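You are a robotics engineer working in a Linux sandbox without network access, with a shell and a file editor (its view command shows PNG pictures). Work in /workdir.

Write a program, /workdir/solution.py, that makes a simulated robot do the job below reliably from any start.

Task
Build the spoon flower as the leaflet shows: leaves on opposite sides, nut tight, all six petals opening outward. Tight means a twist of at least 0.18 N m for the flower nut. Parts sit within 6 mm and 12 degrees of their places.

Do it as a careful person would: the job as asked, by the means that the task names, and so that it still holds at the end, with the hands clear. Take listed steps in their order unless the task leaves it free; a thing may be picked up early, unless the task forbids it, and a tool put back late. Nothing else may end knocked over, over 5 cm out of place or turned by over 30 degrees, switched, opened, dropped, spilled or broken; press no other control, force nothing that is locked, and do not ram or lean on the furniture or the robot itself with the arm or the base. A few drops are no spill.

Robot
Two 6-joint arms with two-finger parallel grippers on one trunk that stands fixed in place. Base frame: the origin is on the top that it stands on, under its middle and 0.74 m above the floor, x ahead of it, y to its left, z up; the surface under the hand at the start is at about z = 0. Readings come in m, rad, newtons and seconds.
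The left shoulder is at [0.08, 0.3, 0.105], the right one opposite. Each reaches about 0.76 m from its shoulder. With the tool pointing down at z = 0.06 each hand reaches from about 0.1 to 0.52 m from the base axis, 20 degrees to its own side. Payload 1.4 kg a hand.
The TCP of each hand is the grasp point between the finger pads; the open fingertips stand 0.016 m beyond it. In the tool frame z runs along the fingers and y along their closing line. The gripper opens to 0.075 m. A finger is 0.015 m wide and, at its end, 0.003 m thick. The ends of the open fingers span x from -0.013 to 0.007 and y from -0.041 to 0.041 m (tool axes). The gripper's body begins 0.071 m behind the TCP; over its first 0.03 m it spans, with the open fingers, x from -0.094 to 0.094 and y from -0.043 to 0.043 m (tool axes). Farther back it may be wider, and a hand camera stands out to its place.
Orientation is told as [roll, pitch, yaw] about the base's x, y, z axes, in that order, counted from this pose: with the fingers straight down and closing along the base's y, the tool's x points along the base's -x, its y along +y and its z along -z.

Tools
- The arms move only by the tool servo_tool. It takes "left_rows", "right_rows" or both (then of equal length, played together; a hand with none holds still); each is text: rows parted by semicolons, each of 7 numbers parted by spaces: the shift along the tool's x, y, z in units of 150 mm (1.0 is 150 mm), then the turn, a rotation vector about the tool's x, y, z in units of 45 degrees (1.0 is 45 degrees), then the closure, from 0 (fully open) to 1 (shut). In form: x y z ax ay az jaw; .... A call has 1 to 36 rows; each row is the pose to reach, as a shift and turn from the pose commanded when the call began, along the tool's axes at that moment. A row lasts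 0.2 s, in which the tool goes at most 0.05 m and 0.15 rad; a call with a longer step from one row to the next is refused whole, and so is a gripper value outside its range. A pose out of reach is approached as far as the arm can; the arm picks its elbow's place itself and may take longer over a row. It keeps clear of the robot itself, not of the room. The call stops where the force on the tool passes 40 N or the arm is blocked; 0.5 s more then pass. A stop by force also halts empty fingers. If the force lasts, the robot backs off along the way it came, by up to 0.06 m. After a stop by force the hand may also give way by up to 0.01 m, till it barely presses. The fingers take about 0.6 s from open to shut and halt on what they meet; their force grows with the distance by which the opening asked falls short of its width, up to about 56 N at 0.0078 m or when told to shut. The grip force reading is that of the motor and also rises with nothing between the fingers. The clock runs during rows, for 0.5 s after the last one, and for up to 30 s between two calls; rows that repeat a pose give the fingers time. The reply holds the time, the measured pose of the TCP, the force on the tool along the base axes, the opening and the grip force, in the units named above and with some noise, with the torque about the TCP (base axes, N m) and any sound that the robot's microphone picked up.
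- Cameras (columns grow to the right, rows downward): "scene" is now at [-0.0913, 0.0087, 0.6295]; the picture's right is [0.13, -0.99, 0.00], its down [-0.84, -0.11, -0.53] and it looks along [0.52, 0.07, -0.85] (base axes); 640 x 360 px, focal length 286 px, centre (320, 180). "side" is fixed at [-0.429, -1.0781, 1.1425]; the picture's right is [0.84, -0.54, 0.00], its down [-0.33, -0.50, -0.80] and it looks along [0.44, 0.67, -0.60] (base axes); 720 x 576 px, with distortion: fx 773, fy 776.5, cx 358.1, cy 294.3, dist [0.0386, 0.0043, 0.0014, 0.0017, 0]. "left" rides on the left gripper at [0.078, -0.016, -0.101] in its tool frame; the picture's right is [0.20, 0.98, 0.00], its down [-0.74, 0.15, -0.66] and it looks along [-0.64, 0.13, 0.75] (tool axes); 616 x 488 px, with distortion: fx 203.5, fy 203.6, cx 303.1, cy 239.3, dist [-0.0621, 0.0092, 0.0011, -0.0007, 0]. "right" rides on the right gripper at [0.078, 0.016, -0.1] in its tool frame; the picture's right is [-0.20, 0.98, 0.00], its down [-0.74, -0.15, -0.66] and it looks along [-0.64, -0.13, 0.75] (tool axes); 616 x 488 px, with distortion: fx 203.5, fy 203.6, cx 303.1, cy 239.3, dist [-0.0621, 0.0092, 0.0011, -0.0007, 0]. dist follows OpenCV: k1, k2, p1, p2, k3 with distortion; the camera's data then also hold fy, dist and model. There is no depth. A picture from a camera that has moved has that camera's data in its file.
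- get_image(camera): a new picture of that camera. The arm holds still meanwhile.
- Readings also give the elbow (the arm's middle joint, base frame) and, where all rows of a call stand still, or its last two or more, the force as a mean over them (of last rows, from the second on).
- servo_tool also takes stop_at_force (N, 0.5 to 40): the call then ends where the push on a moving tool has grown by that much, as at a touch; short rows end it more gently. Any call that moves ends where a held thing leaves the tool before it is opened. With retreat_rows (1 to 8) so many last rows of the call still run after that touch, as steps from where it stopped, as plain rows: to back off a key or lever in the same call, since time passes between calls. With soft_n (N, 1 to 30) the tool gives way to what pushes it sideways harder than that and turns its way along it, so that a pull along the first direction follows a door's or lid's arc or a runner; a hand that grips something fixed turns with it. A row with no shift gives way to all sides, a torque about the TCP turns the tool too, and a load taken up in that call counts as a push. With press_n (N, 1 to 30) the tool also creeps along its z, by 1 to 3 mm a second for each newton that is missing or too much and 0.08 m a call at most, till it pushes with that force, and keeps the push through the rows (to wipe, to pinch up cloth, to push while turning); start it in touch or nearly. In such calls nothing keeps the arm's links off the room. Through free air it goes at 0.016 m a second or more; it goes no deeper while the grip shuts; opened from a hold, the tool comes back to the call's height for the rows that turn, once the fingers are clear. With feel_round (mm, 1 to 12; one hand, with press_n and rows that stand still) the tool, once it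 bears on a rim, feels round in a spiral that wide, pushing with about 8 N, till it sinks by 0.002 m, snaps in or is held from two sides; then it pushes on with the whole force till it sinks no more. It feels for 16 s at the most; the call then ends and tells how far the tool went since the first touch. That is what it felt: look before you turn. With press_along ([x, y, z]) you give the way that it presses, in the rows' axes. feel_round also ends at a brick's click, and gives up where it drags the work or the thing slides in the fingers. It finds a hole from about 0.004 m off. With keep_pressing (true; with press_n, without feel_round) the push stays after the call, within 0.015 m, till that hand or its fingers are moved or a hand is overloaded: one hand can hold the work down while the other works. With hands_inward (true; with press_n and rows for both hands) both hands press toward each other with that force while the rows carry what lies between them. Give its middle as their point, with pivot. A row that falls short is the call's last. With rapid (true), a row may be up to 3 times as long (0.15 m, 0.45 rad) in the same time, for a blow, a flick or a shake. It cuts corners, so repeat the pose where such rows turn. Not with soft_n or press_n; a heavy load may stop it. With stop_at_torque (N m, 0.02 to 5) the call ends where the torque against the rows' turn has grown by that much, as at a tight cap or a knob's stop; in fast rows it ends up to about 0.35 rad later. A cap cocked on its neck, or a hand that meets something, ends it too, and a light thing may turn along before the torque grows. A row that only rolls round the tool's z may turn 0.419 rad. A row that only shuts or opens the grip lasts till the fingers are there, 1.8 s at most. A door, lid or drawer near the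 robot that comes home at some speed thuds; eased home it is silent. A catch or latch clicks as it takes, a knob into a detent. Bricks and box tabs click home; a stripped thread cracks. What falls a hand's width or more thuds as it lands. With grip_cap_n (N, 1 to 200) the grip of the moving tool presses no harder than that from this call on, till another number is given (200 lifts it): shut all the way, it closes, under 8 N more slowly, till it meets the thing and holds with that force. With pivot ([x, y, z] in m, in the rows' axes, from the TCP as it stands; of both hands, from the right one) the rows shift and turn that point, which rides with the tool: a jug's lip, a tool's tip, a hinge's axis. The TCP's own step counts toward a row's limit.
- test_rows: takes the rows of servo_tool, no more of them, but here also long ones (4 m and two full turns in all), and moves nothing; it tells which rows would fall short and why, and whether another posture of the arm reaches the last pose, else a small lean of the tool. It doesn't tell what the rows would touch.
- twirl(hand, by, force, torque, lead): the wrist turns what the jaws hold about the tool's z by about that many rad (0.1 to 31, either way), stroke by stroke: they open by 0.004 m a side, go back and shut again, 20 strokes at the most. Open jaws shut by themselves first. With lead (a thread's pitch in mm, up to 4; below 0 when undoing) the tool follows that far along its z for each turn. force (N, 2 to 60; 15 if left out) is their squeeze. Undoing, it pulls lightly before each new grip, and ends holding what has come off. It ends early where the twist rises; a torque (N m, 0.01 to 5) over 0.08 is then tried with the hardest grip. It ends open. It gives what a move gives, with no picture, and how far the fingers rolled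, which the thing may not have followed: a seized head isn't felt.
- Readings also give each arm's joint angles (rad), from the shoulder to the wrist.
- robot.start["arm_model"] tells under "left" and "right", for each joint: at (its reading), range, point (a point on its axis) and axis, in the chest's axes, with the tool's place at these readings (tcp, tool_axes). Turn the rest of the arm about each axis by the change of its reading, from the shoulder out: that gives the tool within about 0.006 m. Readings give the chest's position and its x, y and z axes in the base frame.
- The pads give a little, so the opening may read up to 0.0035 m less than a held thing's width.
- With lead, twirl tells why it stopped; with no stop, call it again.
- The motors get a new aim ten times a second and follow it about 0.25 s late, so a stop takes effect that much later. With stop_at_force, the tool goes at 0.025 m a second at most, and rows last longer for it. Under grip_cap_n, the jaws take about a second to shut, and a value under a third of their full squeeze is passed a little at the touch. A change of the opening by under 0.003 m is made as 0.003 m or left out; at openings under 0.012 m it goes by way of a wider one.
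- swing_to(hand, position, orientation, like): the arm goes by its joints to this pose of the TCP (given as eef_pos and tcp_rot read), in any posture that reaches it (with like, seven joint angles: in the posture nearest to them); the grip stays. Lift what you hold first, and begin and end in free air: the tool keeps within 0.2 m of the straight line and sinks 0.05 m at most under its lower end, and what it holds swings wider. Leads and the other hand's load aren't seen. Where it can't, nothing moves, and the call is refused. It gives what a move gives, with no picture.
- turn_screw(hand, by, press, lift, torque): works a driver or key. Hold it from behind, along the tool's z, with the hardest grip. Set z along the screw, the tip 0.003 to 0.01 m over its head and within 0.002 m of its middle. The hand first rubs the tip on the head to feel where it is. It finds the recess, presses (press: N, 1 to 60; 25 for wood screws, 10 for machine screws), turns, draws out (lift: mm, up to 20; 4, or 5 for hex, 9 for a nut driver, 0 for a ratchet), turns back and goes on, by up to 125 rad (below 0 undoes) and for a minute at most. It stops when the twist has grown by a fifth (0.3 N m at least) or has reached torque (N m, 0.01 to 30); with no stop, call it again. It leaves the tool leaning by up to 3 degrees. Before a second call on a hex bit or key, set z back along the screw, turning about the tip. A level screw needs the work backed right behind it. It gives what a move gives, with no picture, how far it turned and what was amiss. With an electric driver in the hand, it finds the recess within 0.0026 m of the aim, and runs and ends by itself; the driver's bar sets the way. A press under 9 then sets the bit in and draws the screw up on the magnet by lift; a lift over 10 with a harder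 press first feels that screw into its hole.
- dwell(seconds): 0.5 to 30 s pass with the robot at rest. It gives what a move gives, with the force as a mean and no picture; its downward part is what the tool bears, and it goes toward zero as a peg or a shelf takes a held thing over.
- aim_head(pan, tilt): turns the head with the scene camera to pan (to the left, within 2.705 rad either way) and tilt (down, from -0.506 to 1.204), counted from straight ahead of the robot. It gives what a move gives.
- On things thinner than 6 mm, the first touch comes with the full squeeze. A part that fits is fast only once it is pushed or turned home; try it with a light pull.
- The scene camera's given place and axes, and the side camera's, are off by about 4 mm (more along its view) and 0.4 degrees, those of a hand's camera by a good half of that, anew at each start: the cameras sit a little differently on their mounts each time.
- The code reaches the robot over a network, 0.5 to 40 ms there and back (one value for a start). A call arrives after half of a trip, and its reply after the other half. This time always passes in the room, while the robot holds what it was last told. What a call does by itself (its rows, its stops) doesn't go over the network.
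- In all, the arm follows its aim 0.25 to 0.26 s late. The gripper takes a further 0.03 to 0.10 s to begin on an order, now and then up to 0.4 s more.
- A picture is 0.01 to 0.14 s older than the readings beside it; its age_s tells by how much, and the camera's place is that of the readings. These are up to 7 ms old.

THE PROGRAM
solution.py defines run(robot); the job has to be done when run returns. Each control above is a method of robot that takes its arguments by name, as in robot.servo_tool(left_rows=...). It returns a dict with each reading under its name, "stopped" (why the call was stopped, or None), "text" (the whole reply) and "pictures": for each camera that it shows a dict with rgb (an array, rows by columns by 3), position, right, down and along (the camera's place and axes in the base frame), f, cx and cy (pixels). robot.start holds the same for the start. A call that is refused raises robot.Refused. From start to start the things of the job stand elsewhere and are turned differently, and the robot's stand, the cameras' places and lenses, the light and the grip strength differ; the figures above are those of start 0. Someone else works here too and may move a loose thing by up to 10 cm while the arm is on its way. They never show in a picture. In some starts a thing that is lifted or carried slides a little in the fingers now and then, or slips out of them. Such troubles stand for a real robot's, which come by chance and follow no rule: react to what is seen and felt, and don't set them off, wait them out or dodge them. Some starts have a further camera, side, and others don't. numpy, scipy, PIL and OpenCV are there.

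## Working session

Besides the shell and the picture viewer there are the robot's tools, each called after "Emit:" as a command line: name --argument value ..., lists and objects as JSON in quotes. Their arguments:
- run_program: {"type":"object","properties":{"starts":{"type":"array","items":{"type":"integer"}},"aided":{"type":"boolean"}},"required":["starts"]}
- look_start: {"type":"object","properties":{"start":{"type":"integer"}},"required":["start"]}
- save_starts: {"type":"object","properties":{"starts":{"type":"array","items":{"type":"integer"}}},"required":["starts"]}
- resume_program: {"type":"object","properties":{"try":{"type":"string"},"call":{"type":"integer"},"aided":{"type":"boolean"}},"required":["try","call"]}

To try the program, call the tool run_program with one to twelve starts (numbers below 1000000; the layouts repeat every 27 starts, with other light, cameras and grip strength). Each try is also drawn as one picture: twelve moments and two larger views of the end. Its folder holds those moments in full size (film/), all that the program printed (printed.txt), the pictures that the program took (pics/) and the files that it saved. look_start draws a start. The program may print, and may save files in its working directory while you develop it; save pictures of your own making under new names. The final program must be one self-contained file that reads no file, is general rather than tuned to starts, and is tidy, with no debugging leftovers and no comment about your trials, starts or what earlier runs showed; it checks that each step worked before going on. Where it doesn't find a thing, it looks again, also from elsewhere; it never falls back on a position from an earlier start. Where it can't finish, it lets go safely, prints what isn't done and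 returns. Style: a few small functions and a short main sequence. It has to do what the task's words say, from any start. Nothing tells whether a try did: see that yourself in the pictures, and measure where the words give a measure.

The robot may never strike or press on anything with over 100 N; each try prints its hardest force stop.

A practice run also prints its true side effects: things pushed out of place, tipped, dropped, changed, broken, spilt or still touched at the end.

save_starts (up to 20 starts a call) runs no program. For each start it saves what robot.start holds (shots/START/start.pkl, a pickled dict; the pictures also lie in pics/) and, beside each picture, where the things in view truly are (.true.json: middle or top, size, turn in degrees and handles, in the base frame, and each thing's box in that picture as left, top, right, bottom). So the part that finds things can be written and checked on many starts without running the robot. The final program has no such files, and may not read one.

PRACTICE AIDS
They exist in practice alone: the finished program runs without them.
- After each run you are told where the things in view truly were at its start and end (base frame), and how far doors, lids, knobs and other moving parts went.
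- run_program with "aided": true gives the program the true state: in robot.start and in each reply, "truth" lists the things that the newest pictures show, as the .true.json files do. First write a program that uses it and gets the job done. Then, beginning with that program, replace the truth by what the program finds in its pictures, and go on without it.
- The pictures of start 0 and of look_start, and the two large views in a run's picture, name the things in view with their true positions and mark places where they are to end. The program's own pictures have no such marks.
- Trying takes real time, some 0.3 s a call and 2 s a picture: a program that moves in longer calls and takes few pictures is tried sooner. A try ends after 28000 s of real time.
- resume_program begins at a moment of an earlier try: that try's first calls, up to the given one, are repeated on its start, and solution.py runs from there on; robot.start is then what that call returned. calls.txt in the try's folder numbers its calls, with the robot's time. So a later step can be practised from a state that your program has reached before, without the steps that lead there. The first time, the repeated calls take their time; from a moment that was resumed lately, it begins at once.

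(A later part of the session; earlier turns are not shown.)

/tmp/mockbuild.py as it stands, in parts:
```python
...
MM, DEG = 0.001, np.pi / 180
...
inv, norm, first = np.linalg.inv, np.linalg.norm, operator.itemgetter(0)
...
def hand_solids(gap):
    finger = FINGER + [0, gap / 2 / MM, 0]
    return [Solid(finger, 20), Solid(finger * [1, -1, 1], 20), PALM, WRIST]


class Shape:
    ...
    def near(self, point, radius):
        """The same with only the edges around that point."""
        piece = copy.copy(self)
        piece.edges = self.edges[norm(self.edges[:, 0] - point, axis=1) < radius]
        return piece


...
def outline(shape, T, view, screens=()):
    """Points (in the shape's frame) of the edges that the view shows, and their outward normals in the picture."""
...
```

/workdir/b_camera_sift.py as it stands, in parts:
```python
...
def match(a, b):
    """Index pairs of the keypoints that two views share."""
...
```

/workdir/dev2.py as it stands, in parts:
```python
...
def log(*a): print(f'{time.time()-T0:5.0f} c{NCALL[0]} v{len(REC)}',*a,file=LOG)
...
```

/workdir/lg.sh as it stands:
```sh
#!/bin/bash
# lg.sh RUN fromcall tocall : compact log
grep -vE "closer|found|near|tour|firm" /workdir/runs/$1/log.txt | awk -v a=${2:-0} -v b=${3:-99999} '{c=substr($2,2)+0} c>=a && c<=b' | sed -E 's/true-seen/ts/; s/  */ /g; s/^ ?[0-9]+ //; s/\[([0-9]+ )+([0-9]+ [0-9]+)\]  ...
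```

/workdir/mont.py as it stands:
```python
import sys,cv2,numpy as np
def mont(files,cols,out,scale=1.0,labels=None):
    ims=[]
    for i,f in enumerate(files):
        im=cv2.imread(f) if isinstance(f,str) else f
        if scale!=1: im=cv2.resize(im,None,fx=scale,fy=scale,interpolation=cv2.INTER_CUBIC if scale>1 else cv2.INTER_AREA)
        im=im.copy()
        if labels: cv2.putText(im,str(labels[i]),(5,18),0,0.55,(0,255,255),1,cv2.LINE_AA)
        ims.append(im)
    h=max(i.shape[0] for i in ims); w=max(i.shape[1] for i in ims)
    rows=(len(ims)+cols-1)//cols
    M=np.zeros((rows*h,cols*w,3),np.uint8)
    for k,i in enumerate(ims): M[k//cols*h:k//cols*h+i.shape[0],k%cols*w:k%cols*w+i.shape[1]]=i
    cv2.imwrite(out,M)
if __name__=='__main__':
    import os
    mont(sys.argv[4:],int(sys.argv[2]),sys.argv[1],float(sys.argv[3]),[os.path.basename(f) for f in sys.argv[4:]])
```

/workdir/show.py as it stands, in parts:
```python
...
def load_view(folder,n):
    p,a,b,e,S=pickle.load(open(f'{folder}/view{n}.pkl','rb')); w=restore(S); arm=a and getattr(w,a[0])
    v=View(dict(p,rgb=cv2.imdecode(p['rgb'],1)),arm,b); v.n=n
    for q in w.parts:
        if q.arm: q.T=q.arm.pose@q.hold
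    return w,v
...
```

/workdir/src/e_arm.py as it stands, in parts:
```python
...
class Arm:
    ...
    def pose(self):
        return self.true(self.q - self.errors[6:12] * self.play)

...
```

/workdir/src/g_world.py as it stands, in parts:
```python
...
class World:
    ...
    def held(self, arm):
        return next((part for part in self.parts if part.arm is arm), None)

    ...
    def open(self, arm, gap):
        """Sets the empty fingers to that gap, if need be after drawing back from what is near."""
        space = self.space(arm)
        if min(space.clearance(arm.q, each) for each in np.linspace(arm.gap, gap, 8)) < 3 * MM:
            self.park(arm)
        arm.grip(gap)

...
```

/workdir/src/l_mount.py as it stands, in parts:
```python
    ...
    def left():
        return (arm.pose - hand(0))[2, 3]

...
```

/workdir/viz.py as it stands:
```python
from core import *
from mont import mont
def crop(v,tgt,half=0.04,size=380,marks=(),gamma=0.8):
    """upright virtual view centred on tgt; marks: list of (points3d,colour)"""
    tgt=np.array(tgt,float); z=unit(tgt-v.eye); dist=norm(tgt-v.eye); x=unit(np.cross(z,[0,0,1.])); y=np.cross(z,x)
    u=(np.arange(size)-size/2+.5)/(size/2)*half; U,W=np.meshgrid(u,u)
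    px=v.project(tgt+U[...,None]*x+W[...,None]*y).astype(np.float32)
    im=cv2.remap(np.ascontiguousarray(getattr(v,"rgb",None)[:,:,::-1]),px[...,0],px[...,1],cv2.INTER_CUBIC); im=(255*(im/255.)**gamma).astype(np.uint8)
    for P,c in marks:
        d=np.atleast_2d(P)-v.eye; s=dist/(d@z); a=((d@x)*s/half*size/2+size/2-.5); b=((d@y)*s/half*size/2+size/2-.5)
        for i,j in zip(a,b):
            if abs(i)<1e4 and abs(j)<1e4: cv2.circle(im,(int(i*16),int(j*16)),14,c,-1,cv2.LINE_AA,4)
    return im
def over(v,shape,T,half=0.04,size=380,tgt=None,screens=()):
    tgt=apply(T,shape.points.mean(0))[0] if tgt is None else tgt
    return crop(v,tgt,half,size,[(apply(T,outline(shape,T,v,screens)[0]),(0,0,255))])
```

```bash
cd /workdir && cat > t84.py <<'E'
from show import *
import re
for f in sorted(glob.glob(f'runs/{sys.argv[1]}')):
    seqs=[];pv=0
    for l in open(f+'/log.txt'):
        m=re.match(r' *\d+ c(\d+) v(\d+) (.*)',l)
        if not m: continue
        v=int(m[2]); t=m[3].strip()
        if t.startswith('MOUNT'): step,kind=t.split()[1:3]
        if t.startswith('enter') and kind=='petal': seqs.append((step,[]))
        if t.startswith('measure') and kind=='petal': seqs[-1][1].append(range(pv,v))
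        pv=v
    out=[]
    for step,seq in seqs:
        if len(seq)<2: continue
        ns=seq[1]; W=[load_view(f,n) for n in ns]; w=W[0][0]; p=w.held(w.left); T=w.left.pose@p.hold
        sc=[(hand_solids(w.left.gap),w.left.pose),(w.stand.shape.solids,w.stand.T)]
        c=[f'{len(outline(p.shape,T,v,sc)[0])}/{len(outline(p.shape.near(0,22*MM),T,v,sc)[0])}' for _,v in W]
        out.append(f"{step}{'F' if p.width<.01 else 'M'} n{len(seq)} L{c[0]} R"+','.join(x.split('/')[1] for x in c[1:])+f'@{norm(W[-1][1].eye-T[:3,3])*100:.0f}')
    print(f[5:],round(w.stand.T[1,3]*1000),' | '.join(out),flush=True)
E
(OMP_NUM_THREADS=1 timeout 500 python3 t84.py '060*' > o1.txt 2>&1 &); OMP_NUM_THREADS=1 timeout 500 python3 t84.py '062*'; sleep 3; cat o1.txt
```

```text
062_start170 194 8M n3 L52/0 R37,37@25 | 9F n6 L129/37 R37,37@16 | 10F n4 L121/37 R37,37@12 | 11F n5 L31/12 R37,37@20 | 12M n13 L0/0 R37,22@16 | 13F n6 L47/22 R37,37@13
062_start171 95 8M n3 L60/0 R37,36@15 | 9F n3 L124/36 R37,37@11 | 10M n4 L65/0 R37,37@10 | 11F n3 L37/9 R37,37@19 | 12M n3 L11/0 R24,21@12 | 13F n5 L101/37 R37,37@14
062_start175 95 8M n3 L59/0 R37,35@17 | 9M n7 L104/37 R37,37@12 | 10M n5 L57/0 R37,37@11 | 11F n4 L37/15 R36,37@22 | 12M n4 L0/0 R30,29@10 | 13F n3 L58/34 R35,25@13
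062_start176 46 8M n6 L58/0 R37,24@12 | 9F n3 L97/4 R37,37@10 | 10M n4 L62/0 R37,37@12 | 11F n15 L119/24 R35,10@19 | 12M n5 L33/0 R37,29@10 | 13F n5 L103/37 R24,37@15
062_start179 46 8M n3 L61/0 R37,37@22 | 9F n4 L101/16 R37,37@12 | 10M n6 L105/24 R37,37@10 | 11F n3 L116/28 R29,16@16 | 12M n5 L0/0 R37,31@12 | 12M n3 L0/0 R29,34@10 | 13F n3 L106/37 R37,34@15
062_start182 196 8F n4 L138/37 R37,36@30 | 9M n6 L104/37 R37,37@18 | 10M n5 L59/0 R37,37@12 | 11F n11 L118/28 R24,6@14 | 12M n6 L23/0 R37,31@20 | 13F n3 L62/26 R37,37@14
062_start183 395 8F n4 L146/41 R26,37@25 | 9F n4 L76/1 R37,37@17 | 10M n3 L60/0 R37,37@13 | 11F n11 L10/10 R37,29@30 | 11F n25 L13/13 R36,22@38 | 11F n13 L8/8 R37,24@40 | 11F n41 L13/13 R37,22@31 | 11F n18 L12/12 R24,24@31 | 11F n7 L5/5 R23,37@43
062_start186 45 8M n9 L112/29 R37,10@11
062_start187 95 8M n4 L58/0 R41,37@10 | 9M n4 L104/37 R37,37@12 | 10F n5 L109/37 R24,37@12 | 11F n8 L14/7 R35,37@21 | 12M n22 L0/0 R12,29@11 | 13F n7 L100/37 R37,37@17 | 13F n5 L56/24 R37,37@12
060_start135 95 8M n3 L110/37 R37,37@12 | 9M n6 L42/0 R37,37@10 | 10M n7 L58/0 R37,37@12 | 11F n3 L49/29 R35,37@12 | 12M n3 L21/0 R17,32@10 | 13F n6 L123/33 R15,37@19
060_start136 295 8M n3 L112/37 R37,37@16 | 9M n4 L61/0 R37,37@12 | 10F n4 L137/37 R37,27@23 | 11F n3 L64/20 R37,37@11 | 12M n9 L0/0 R36,19@26
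060_start137 295 8F n3 L81/1 R37,37@11 | 9M n4 L58/0 R37,29@13 | 10F n3 L144/37 R36,18@21 | 11F n8 L46/25 R37,37@18 | 12M n10 L0/0 R22,37@19 | 13F n3 L60/23 R37,13@19
060_start140 45 8F n3 L122/37 R37,36@11 | 9F n4 L98/37 R37,37@11 | 10M n5 L59/0 R37,37@11 | 11F n4 L92/12 R37,23@12 | 12M n3 L0/0 R20,37@11 | 13F n4 L19/16 R37,30@21
060_start141 45 8F n4 L136/37 R37,37@11 | 9F n11 L78/1 R37,36@11 | 10M n5 L62/0 R37,37@11 | 11F n6 L124/35 R31,24@15 | 12F n5 L69/9 R37,41@16 | 13M n6 L25/0 R37,35@13
060_start142 45 
060_start146 395 8F n10 L141/37 R34,37@29 | 9F n3 L116/37 R37,37@14 | 10M n4 L56/0 R37,37@21 | 11F n8 L124/35 R37,24@30 | 12M n8 L0/0 R37,34@21 | 13F n11 L14/14 R@12 | 13F n5 L16/16 R@12 | 13F n17 L20/20 R24@45
060_start154 43 8F n5 L106/37 R37,37@11 | 9M n3 L55/0 R37,37@11 | 10F n3 L125/35 R30,37@11 | 11M n3 L17/0 R37,37@10 | 12M n6 L8/0 R33,16@32 | 13M n3 L111/37 R36,19@18
060_start157 496 8F n2 L131/37 R34,33@45 | 8F n15 L138/37 R37,37@47 | 9F n4 L110/37 R37,37@31 | 10M n4 L54/0 R37,37@42 | 11F n3 L120/31 R37,37@23
```

```bash
cd /workdir && W=200 ./lg.sh 062_start179 1 3000 | grep -B14 -A3 "not in its place" | cut -c1-170;  W=200 ./lg.sh 062_start187 1 4000 | grep -B12 -A60 "not in its place" | grep -v -E "^c[0-9]+ v[0-9]+ (P|closer|found|near|tour|fixtures)" | cut -c1-170 | head -40
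```

```text
c1584 v253 take left petal [193.25 -33.93 3.16] tilt 2 rel 60 merit 10.9
c1603 v254 closed [65 67] gap 34.3 moved [-1.37 0.32 -1.63 0.54 0.39 -0.57] miss [-1.6 0. -3.02]
c1621 v258 inspect [60 56 59 60 48 60 54 60 60] hold [ 0.3 -0.2 -1.6 2.1 -0. 0.3] ts [-0.22 -0.17 -0.4 ] yaw -13.0/-15 tilt 24/24.0 27
c1626 v258 enter [-41.32 -2.86 100.4 26.03 -6.96 -0.52]
c1637 v261 [50 61] [ 2.84 1.51 9.61 1.64 -0.94 2.23] hold [-1.2 1. 2.3 -2.7 -0.9 0.3] ts [-2.25 0.54 -1.55] yaw -34.0/-33 tilt 1/1.9
c1646 v264 [55 54] [-4.47 -1.09 2.52 -1.6 2.03 -2.8 ] hold [ 3.5 -1.2 -1.3 3. 2.1 -0.1] ts [1.42 0.26 1.62] yaw -36.0/-38 tilt 1/2.6
c1655 v267 [43 52] [-0.67 -0.22 2.63 0.73 0.67 3.42] hold [ 0.5 0.5 -0.1 -3.4 0.5 -1. ] ts [ 2.14 -0.36 2. ] yaw -34.0/-32 tilt 1/1.0
c1658 v267 P [-0.8 -1.1 -0.6]
c1663 v270 [44 41] [-1.4 -2.34 -0.96 0.03 1.59 -0.09] hold [-0.3 -1. -0.2 0. 1.4 -0. ] ts [ 1.93 -1.04 1.94] yaw -37.0/-36 tilt 1/1.6
c1666 v270 P [-0.1 -1.1 0.8]
c1672 v273 [52 46] [ 1.26 -1.15 -2.51 -0.15 -0.29 -0.03] hold [-0.5 -0. 0.3 -0. -0.2 -0. ] ts [ 2.01 -0.3 1.79] yaw -37.0/-36 tilt 2/0.3
c1675 v273 press 2 [ 0. -1.4 0.1]
c1679 v273 press 2 [ 0.4 -0.6 0.6]
c1679 v273 lowered [ 1.12 -0.17 2.46 0.05 -0.44 0.07] [4.5 2.9 4.2]
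c1697 v277 FAILED in mount the petal is not in its place ['mount'] [] []
c1768 v300 fixtures 28
c1838 v317 SURVEY stand [357.41 45.94 0.16] yaw -89 pe71/0/0 pe58/1/1 277
c1838 v317 better place right 1 
c2193 v402 [50 58] [ 0.4 0.86 7.75 1.66 -0.68 0.82] hold [ 0.7 -0.5 1. 0.2 -0.9 -1.8] ts [ 0.34 0.18 -0.59] yaw -161.0/-161 tilt 0/1.8
c2201 v405 [57 47] [-0.13 0.41 3.66 0.29 -0.04 -0.15] hold [ 0.1 0.2 0.2 -0. -0.4 0. ] ts [ 0.2 1.26 -0.29] yaw -161.0/-162 tilt 2/0.3
c2209 v408 [45 50] [-0.41 1.14 -0.65 0.72 0.18 -0.51] hold [-0.2 -0. -0.2 -0. -0.9 0. ] ts [0.98 1.51 0.11] yaw -161.0/-162 tilt 2/0.7
c2217 v411 [58 54] [-0.23 1.45 -1.35 0.77 0.15 -0.15] hold [-0.8 -0.7 -0.1 -0. -0.3 0. ] ts [ 1. 2.95 -0.2 ] yaw -161.0/-162 tilt 3/0.8
c2228 v414 [57 48] [ 0.22 0.49 2.92 0.14 -0.11 -0.33] hold [ 0.3 -0. -0.5 -0. -0.5 0. ] ts [ 1.46 2.46 -0.57] yaw -161.0/-162 tilt 3/0.2
c2236 v417 [55 49] [ 0.73 0.06 -0.7 -0.07 -0.33 0.36] hold [-0.2 0.5 0.2 -0. 0.4 0. ] ts [ 0.81 2.54 -1.03] yaw -160.0/-161 tilt 3/0.3
c2244 v420 [54 45] [-0.52 0.51 -4.31 0.79 -0.11 -0.48] hold [ 1. 0.4 0.4 -0. -1.2 0. ] ts [ 0.9 1.78 -0.34] yaw -160.0/-162 tilt 4/0.8
c2246 v420 lowered [-0.68 0.25 -0.17 0.08 0.01 0.09] [3.3 0.9]
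c2267 v424 FAILED in mount the petal is not in its place ['mount'] [] []
c2527 v496 SURVEY stand [358.02 94.72 0.21] yaw -92 554
c2527 v496 MISSING petal 1
c2539 v500 MOUNT 13 petal
c2539 v500 FAILED in fetch there is no petal that can be taken ['fetch'] [] []
c2752 v563 STOP servo_tool stopped in row 23 (left hand): the force on the tool passed its limit at 40 N (the readings are from after the stop); the commanded pose is now
c2780 v569 STOP servo_tool stopped in row 23 (left hand): the force on the tool passed its limit at 40 N (the readings are from after the stop); the commanded pose is now
c2874 v593 SURVEY stand [358.02 94.72 0.21] yaw -92 733
c2874 v593 MISSING petal 1
c2895 v597 MOUNT 13 petal
c2895 v597 FAILED in fetch there is no petal that can be taken ['fetch'] [] []
c3043 v642 SURVEY stand [358.02 94.72 0.21] yaw -92 pe68/0/0 215
c3043 v642 MOUNT 13 petal
c3043 v642 better place left 1 
c3043 v642 take left petal [134.31 42.4 3.37] tilt 2 rel 60 merit 7.9
c3056 v643 closed [68 68] gap 34.1 moved [ 0.31 -0.22 0.25 0.39 0. -0.41] miss [-0.12 0. 0.91]
c3057 v643 put left [166.23 -7.14 0.38]
c3064 v643 take right petal [157.84 -50.5 3.16] tilt 28 rel 30 merit 8.5
c3078 v644 closed [34 42] gap 4.8 moved [-2.14 0.87 -2.32 0.02 -0.02 0. ] miss [ 0.26 -0. 0.41]
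c3079 v644 hand over
c3079 v644 meeting 6 [ 337.91 -109.05 261.04] rel 68 0.036000000000000004 0
c3079 v644 meeting 15 [293.7 -78.65 111.38] rel 81 0.007 0
c3099 v645 closed [23 39] gap 5.7 moved [ 2.58 0.01 -0.96 -0.24 0.96 -1.04] miss [-0.23 -0. 0.46]
c3116 v649 inspect [61 62 60 62 61 60 61 61 60] hold [ 2. -0.5 1.4 -3.9 1. 3.9] ts [-0.25 0.68 -1. ] yaw -141.0/-140 tilt 64/62.5 21
c3120 v649 enter [-25.06 -39.63 136.4 6.6 43.05 46.53]
c3131 v652 [44 32] [-2.46 -0.35 10.17 0.42 0.18 -0.23] hold [ 2.3 1. -0.2 0. -0.3 0. ] ts [-0.59 -1.26 -0.71] yaw -163.0/-162 tilt 1/0.5
c3141 v655 [53 60] [ 0.38 1.66 4.04 -0.54 -0.05 0.42] hold [-1.3 0.3 2.2 0. 0.6 -0. ] ts [-0.97 0.31 -0.66] yaw -162.0/-161 tilt 1/0.5
c3151 v658 [63 64] [-0.25 -0.08 4.08 0.25 0.06 -0.15] hold [ 0.5 -0. -0.3 -0. -0.2 0. ] ts [-0.71 0.8 -0.67] yaw -163.0/-162 tilt 1/0.3
c3160 v661 [61 61] [-0.23 -0.29 -1.69 0.62 -0.19 -0.45] hold [ 0.1 0.2 -0.8 -0. -0.7 0. ] ts [-0.67 -0.78 0.02] yaw -163.0/-162 tilt 1/0.6
c3169 v664 [60 59] [ 0.13 0.09 -4.59 -0.32 -0.25 0.17] hold [0.2 0.2 0.6 0. 0.4 0. ] ts [-0.75 0.49 -0.11] yaw -163.0/-161 tilt 1/0.4
c3171 v664 lowered [-0.3 0.39 0.65 0.02 0.14 0.01] [0.5 1.9]
c3185 v666 mounted 225
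```

```bash
cd /workdir; ls; wc -l src/*; cat src/l_mount.py
```

```text
__pycache__
b_camera_sift.py
ba.py
build.py
cal0.pkl
cal25.pkl
core.py
crops.py
data.py
dev.py
dev2.py
dither.pkl
e1.py
e2.py
e3.py
e4.py
e5.py
e6.py
ed.py
err25.pkl
fiterr.py
free0.pkl
free25.pkl
grip_view.py
kin.py
lg.sh
lib0.py
mock.py
mock2.py
mock3.py
mock4.py
mocks.sh
mont.py
o1.txt
o2.txt
old
old_views.py
pics
plot.py
pulse.pkl
recut.py
runs
selfcol.pkl
shapefit.py
shots
show.py
solution.py
src
start0
stats.py
t1.py
t10.py
t11.py
t12.py
t13.py
t14.py
t15.py
t16.py
t17.py
t18.py
t19.py
t2.py
t20.py
t21.py
t22.py
t23.py
t24.py
t25.py
t26.py
t27.py
t28.py
t29.py
t3.py
t30.py
t31.py
t32.py
t33.py
t34.py
t35.py
t36.py
t37.py
t4.py
t40.py
t41.py
t42.py
t43.py
t44.py
t45.py
t46.py
t47.py
t48.py
t49.py
t5.py
t50.py
t51.py
t52.py
t53.py
t54.py
t55.py
t56.py
t57.py
t58.py
t59.py
t6.py
t60.py
t61.py
t62.py
t63.py
t64.py
t65.py
t66.py
t67.py
t7.py
t70.py
t71.py
t72.py
t73.py
t74.py
t75.py
t76.py
t77.py
t78.py
t79.py
t8.py
t80.py
t81.py
t82.py
t83.py
t84.py
t9.py
truth.py
v
var1.py
var2.py
var3.py
var4.py
variants.py
viz.py
x1.py
x2.py
x3.py
x_petal046.py
xlib.py
   145 src/a_base.py
    95 src/b_camera.py
   137 src/c_shapes.py
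   167 src/d_fit.py
   138 src/e_arm.py
   157 src/f_room.py
   144 src/g_world.py
   150 src/h_grasp.py
   214 src/i_find.py
   275 src/j_survey.py
   212 src/k_pick.py
   302 src/l_mount.py
    54 src/m_main.py
  2190 total
# ---------------------------------------------------------------- mounting parts

STEM_TOP, SOCKET_TOP = 189 * MM, 170 * MM
TURNS = {"sleeve": 18, "leaf": 1, "holder": 6, "disc": 18, "nut": 18, "petal": 1}    # in how many ways each part fits
NUT_RUN, STROKE = 7 * MM, 90 * DEG     # how far the nut runs down the thread, and how far one stroke turns it
TWEAKS = (shift(*np.r_[np.zeros((1, 3)), ring(1.2 * MM, 0, 6), ring(2 * MM, 0, 4, 0.5)].T)
          @ turn("z", np.array([0, 4, -4, 8, -8, 12, -12, 2, -2, 6, -6]) * DEG))
NUT_TILT = 30 * DEG                    # of the hand that turns it
TWIST = 0.25                           # N m; 0.18 counts as tight


def at_height(world, T, height):
    """The same poses at that height over the stand's foot."""
    return shift(z=world.stand.T[2, 3] + height - T[..., 2, 3]) @ T


def rim_of(world, kind, seat):
    """The pose in which a part first meets the stem or its socket."""
    return at_height(world, seat, SOCKET_TOP if kind == "petal" else STEM_TOP)


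def release_gap(kind, width):
    return width + (SPARE / 2 if kind == "petal" else SPARE)


def room_to_mount(world, space, kind, seats, poses, width):
    """The clearance with which the hand can bring the part to each seat in each grasp, and let go."""
    low = at_height(world, seats, np.maximum(seats[:, 2, 3] - world.stand.T[2, 3], 0.145))[:, None]
    above, gap = shift(z=12 * MM) @ rim_of(world, kind, seats)[:, None], release_gap(kind, width)
    stations = [(low @ poses, gap), (above @ poses, width)] + [(low @ poses @ shift(z=-back), gap) for back in (LIFT / 3, LIFT)]
    return room_along(space, stations)


def wishes_for(world, kind, seats):
    """The families of grasps in which a part can be mounted on one of these seats."""
    space = world.space(world.left, alone=True)
    rooms = [room_to_mount(world, space, kind, seats, choice.poses, choice.width).max(0) for choice in grasps(kind)]
    least = np.clip(np.concatenate(rooms).max() - 1.5 * MM, LEAST, 1.5 * MM)
    wishes = [choice.rated(room, least) for choice, room in zip(grasps(kind), rooms)]
    return [wanted for wanted in wishes if len(wanted.poses)]


def choose_sides(world):
    """Takes another pair of the stem's flats for the leaves if the arm cannot bring them to the leaflet's pair."""
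    def merit(angle):
        seats = world.seat(LEAF) @ turn("z", np.array([[angle], [angle + np.pi]]))
        return min(2 * MM, *[max([from_above("leaf", 20, wanted).best for wanted in wishes_for(world, "leaf", seat)] + [-1])
                             for seat in seats])

    world.stand.T = world.stand.T @ turn("z", max([0, 60 * DEG, -60 * DEG], key=merit))


def register(world, view, spot, screens):
    """Shifts the view so that it shows the flower around that spot where it is known to be."""
    def merit(start):
        met = shifted_edges(view, view.project(apply(start, points)), normals, reach)[1]
        return met.sum() - (norm(start - stand.T) / (2 * MM)) ** 2

    stand, ray = world.stand, spot - view.eye
    piece, reach = stand.shape.near(apply(inv(stand.T), spot)[0], 0.05), max(6, round(view.f[0] * 7 * MM / norm(ray)))
    points, normals = outline(piece, stand.T, view, screens)
    T = max(shift(*np.outer(unit(ray), np.arange(-6, 6.1, 1.5) * MM)) @ stand.T, key=merit)
    T, met = fit(piece, T, [view], [2.5 * MM] * 3 + [1e-5] * 3, (reach, 3, 2, 2, 1.5), screens, loose=0)
    view.T = stand.T @ inv(T) @ view.T
    return met.mean()


def lookout_posts(world, part, spot):
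    """Poses of the right hand from which it sees, across the left camera's view, the spot where the part is to go in.
    If that is hidden from all of them, it looks at the part higher up."""
    left, right = world.arms
    camera, (count, size) = left.pose @ left.mount(), (2, 8 * MM) if part.kind == "petal" else (1, 0.03)
    plain, wary, posts = world.space(right), world.space(right), []
    hand = carry(shift(z=-5 * MM) @ left.pose, np.r_[guarded_balls("left", left.gap), part.load()[::5]] + [0, 0, 0, 8 * MM])
    wary.guarded = np.r_[wary.guarded, hand, np.c_[np.linspace(spot, camera[:3, 3], 12), np.zeros(12)]]
    hidden = count > 1 and not (unhidden(plain, spot, camera[:3, 3], size) and in_sight(left, camera[None], spot, MM))
    eyes = [] if hidden else [camera[:3, 3]]
    for rise in np.array([0, 0, 0, 10, 20, 35, 35, 50]) * MM:
        best, risky = (viewpoint(space, spot + [0, 0, rise], eyes, (0, 0.85), size) for space in (wary, plain))
        T = (best if best[0] < 3 * risky[0] else risky)[1]
        if T is not None:
            posts.append(T)
            eyes.append((T @ right.mount())[:3, 3])
        if len(posts) == count:
            break
    return posts


def measure(world, part, posts):
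    """Finds the held part's pose against the flower in the same pictures, and from it how the hand holds it."""
    left, right = world.arms
    views = [world.look(left)]
    for post in posts:
        with contextlib.suppress(Blocked):
            if norm(right.pose - post) > 0.1:
                world.follow(right, right.joints(post))
            views.append(world.look(right))
    posts.reverse()
    pad, T, hand = left.pose @ PAD, left.pose @ part.hold, (hand_solids(left.gap), left.pose)
    seen = [register(world, view, T[:3, 3], [hand, (part.shape.solids, T)]) for view in views]
    options = dict(screens=[hand, (world.stand.shape.solids, world.stand.T)], loose=0.25 * MM, frame=pad)
    fine, turns = (5, 4, 3, 2, 2, 1.5, 1.5), np.array([0.01, 2 if part.kind == "petal" else 0.01, 0.01]) * DEG
    T, met = fit(part.shape, T, views, np.r_[[2 * MM] * 3, turns], fine, **options)
    if met.mean() < 0.57:       # it may have slid, swung or rocked between the pads
        spread = np.r_[4 * MM, 2 * MM, 4 * MM, turns + [0, 4 * DEG, 0]]
        fits = [best_fit(part.shape, swung(T, pad, (-24, -13, -6, 0, 6, 13, 24)), views, spread, (12, 7) + fine, **options)]
        if part.kind == "petal":
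            fits.append(search(part.shape, T, views, np.repeat([1.2 * MM, 2.5 * DEG], 3), fine[1:], **options))
        slid = max(fits, key=lambda each: each[1].mean())
        T, met = slid if slid[1].mean() > met.mean() + 0.035 else (T, met)
    if max(seen) < 0.3 or met.mean() < 0.3:
        raise Failed(f"the {part.kind} and the flower are not seen where they should be")
    if part.kind == "petal":    # what counts is where its tang is
        T = fit(part.shape.near(0, 22 * MM), T, views, [MM] * 3 + [1e-4] * 3, fine[-4:], options["screens"], 0.1 * MM)[0]
    change, part.hold = untwist(inv(T) @ left.pose @ part.hold), inv(left.pose) @ T
    if norm(change[3:]) > 9 * DEG:
        raise Failed(f"the {part.kind} has swung in the grip")
    return T


def enter(world, part, seat):
    """Lines the held part up over the stem or its socket, by sight, and starts it in."""
    def hand(height):
        return shift(z=height * MM) @ aim @ inv(part.hold)

    arm = world.left
    aim = rim = rim_of(world, part.kind, seat)
    arm.settle(hand(10))
    posts = lookout_posts(world, part, rim[:3, 3] + [0, 0, 5 * MM])
    measure(world, part, posts)
    for offset in np.r_[np.zeros((2, 3)), ring(1.3 * MM, 0, 4), ring(2 * MM, 0, 4, np.pi / 4)]:
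        aim = rim @ shift(*offset)
        for _ in range(4):
            arm.settle(hand(4), 0.4 * MM, 4)
            if norm((measure(world, part, posts) - aim)[:2, 3]) < 0.8 * MM:
                break
        for start, depth in (4, -1.5), (-1.5, -3.5):
            arm.glide(hand(start), hand(depth), 1.1 * MM)
            arm.press(hand(depth), aim[:3, 3], 1.5)
            x, y, z = (measure(world, part, posts) - rim)[:3, 3]
            if z < -2.3 * MM and np.hypot(x, y) < 3.2 * MM:
                return
            if z > -0.6 * MM:
                break
        arm.glide(arm.pose, shift(z=6 * MM - z) @ arm.pose, 3 * MM)
    raise Failed(f"the {part.kind} does not go in")


def lower(world, part, seat):
    """Takes the started part down as far as the hand has room. Where it catches, it is pressed, then shifted and twisted."""
    def hand(height):
        return shift(z=height) @ way[count - 1] @ tweak @ inv(part.hold)

    def left():
        return (arm.pose - hand(0))[2, 3]

    arm, gap = world.left, release_gap(part.kind, part.width)
    way = shift(z=np.arange((arm.pose @ part.hold - seat)[2, 3].clip(0), -1.5 * MM, -0.5 * MM)) @ seat
    poses = way @ inv(part.hold)
    room = room_along(world.space(arm, alone=True), [(poses, gap), (poses @ BACK, gap)])
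    count = max(1, np.logical_and.accumulate((room > 2 * MM) | (way[:, 2, 3] > 0.145)).sum())
    world.make_room(arm, np.r_[poses[:count], poses[:count] @ BACK])
    for number, tweak in enumerate(TWEAKS):
        if number:
            arm.glide(arm.pose, hand(left() + 3 * MM), 2 * MM)
        before = np.inf
        while 2.5 * MM < left() < before - 1.5 * MM:
            before = left()
            arm.glide(hand(before), hand(max(before - 7 * MM, 0)), 1.5 * MM)
            if left() > max(before - 3 * MM, 2.5 * MM):
                arm.press(hand(left() - MM), (arm.pose @ part.hold)[:3, 3], 2)
        if left() < 4.5 * MM:
            return
    raise Failed(f"the {part.kind} sticks")


def confirm(world, step, seat):
    """Looks whether the part of a step sits at that seat, if in doubt again from elsewhere, and notes what is seen."""
    kind, stand, views = STEPS[step][0], world.stand, []
    shape, middle = SHAPES[kind], apply(seat, SHAPES[kind].middle)[0]
    for _ in range(2):
        world.record(step, seat)
        fresh = look_closer(world, middle, 2, (0.15, 0.75), 0.035, views)
        world.record(step, None)
        for view in fresh:
            register(world, view, middle, [(shape.solids, seat)])
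        views += fresh
        T, met = search(shape, seat, views, [0.5 * MM, 0.5 * MM, MM, 2 * DEG, 2 * DEG, 5 * DEG], (5, 5, 4, 3, 2, 2, 1.5),
                        [(stand.shape.solids, stand.T)])
        if met.mean() > 0.4 and norm((T - seat)[:3, 3]) < 3.5 * MM:
            world.record(step, T if kind in BOWLS else seat @ turn("z", heading((inv(seat) @ T)[:3, 0])))
            return True
    return False


def bring(world, part, seats):
    """Takes the held part, from above and from outside, over the seat that suits the hand best, and returns that seat."""
    arm, kind, grasp = world.left, part.kind, inv(part.hold)
    space = world.space(arm, alone=True)
    room = room_to_mount(world, space, kind, seats, grasp, part.width)[:, 0]
    if room.max() < LEAST:
        raise Failed(f"the {kind} cannot be mounted as the hand holds it")
    seat = seats[(np.minimum(room, 5 * MM) - abs(arm.joints(seats @ grasp)[:, 4:]).sum(1) * MM).argmax()]
    way = rim_of(world, kind, seat) @ shift(*np.linspace([0, 0, 12], [18 * (kind == "petal"), 0, 36], 7).T * MM) @ grasp
    way = way[:max(1, np.logical_and.accumulate(room_along(space, [(way, part.width)]) > 1.5 * MM).sum())]
    world.make_room(arm, way)
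    world.move(arm, way[-1])
    arm.glide(way[-1], way[0], 5 * MM)
    return seat


def mount(world, step):
    """Fetches the part of a step and puts it on the flower."""
    kind, arm = STEPS[step][0], world.left
    seats = world.seat(step) @ turn("z", np.arange(TURNS[kind]) * 2 * np.pi / TURNS[kind])
    world.unsure = None
    part = fetch(world, kind, wishes_for(world, kind, seats))
    if world.right.gap > 0.035:         # narrow, it can look on from nearer by
        world.open(world.right, 0.02)
    for attempt in range(3):
        if attempt or kind == "petal":
            inspect(world, part)
        seat = bring(world, part, seats)
        try:
            enter(world, part, seat)
            lower(world, part, seat)
            break
        except Failed:
            rise = (rim_of(world, kind, seat) - arm.pose @ part.hold)[2, 3] + 20 * MM
            arm.glide(arm.pose, shift(z=max(rise, 10 * MM)) @ arm.pose, 3 * MM)
            check_hold(arm, part)
            if attempt == 2:
                raise
    world.parts.remove(part)
    world.unsure = step
    arm.let_go(release_gap(kind, part.width), LIFT)
    if not confirm(world, step, seat):
        raise Failed(f"the {kind} is not in its place")


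def firm_stroke(arm, path, force):
    """Turns the nut in small steps, the first ones with open fingers, and returns the greatest twist that it met.
    That shows in how much more the last joint lags behind its command than in free air."""
    lags, most = [], 0
    with contextlib.suppress(Failed):
        for q in path:
            if len(lags) == 4:
                arm.grip(0, force)
            arm.send([q] * 3)
            lags.append(abs(q[5] - arm.q[5]))
            if len(lags) > 5:
                most = max(most, (np.mean(lags[-2:]) - np.mean(lags[1:4])) * STIFFNESS[5] / np.cos(NUT_TILT))
            if most > TWIST:
                break
    return most


def tighten(world):
    """Runs the nut down with a light grip, stroke by stroke, and then twists it tight with a firmer one."""
    def hand(angle, sunk):
        return seat @ shift(z=-sunk) @ turn("z", start - angle) @ shift(z=19 * MM) @ pointing(0, NUT_TILT) @ inv(PAD)

    def swing(angle):
        reached = wrap(heading(hand(0, 0)[:3, 1]) - heading(arm.pose[:3, 1]))
        arm.wiggle(arm.joints(hand(np.linspace(reached, angle, 12), sunk)), fade=0)

    arm, seat, gap = world.left, world.seat(NUT), grasps("nut")[0].width + SPARE
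    start = heading(apply(inv(seat), SHOULDER["left"])[0]) + np.pi + STROKE / 2
    world.open(arm, gap)
    world.park(world.right)
    world.move(arm, hand(STROKE / 2, 0) @ BACK)
    arm.glide(hand(STROKE / 2, 0) @ BACK, hand(STROKE / 2, 0), 4 * MM)
    snug, twist_met, force = False, 0, 30
    for stroke in range(45):
        sunk = min(stroke * 0.3 * MM, NUT_RUN - MM)
        swing(0)
        arm.settle(hand(0, sunk), 1.2 * MM)
        angles = np.linspace(0, STROKE, 31)[1:]
        path = arm.joints(hand(angles, sunk + MM * angles / STROKE))
        if snug:
            twist_met = firm_stroke(arm, path, force)
            snug, force = twist_met > 0.1, force + 7 * (twist_met > 0.1)
        else:
            arm.grip(0, 20)
            try:
                arm.send(path[1::2], stop_at_torque=0.11)
            except Failed:
                snug = True
        arm.grip(gap)
        if twist_met > 0.9 * TWIST:
            break
    swing(STROKE / 2)
    arm.glide(hand(STROKE / 2, sunk), hand(STROKE / 2, sunk) @ BACK, 5 * MM)
    world.tight = twist_met > 0.9 * TWIST and confirm(world, NUT, shift(z=-NUT_RUN) @ seat)
    if not world.tight:
        world.record(NUT, seat)
        raise Failed("the nut has not come tight on its seat")
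    holder = world.stand.T @ world.built[HOLDER]
    far = heading(-apply(inv(holder), SHOULDER["right"])[0])    # the first petal goes where others would hide it most
    holder = holder @ turn("z", far - wrap(far, np.pi / 3))
    if not confirm(world, HOLDER, holder):
        world.record(HOLDER, holder)
```

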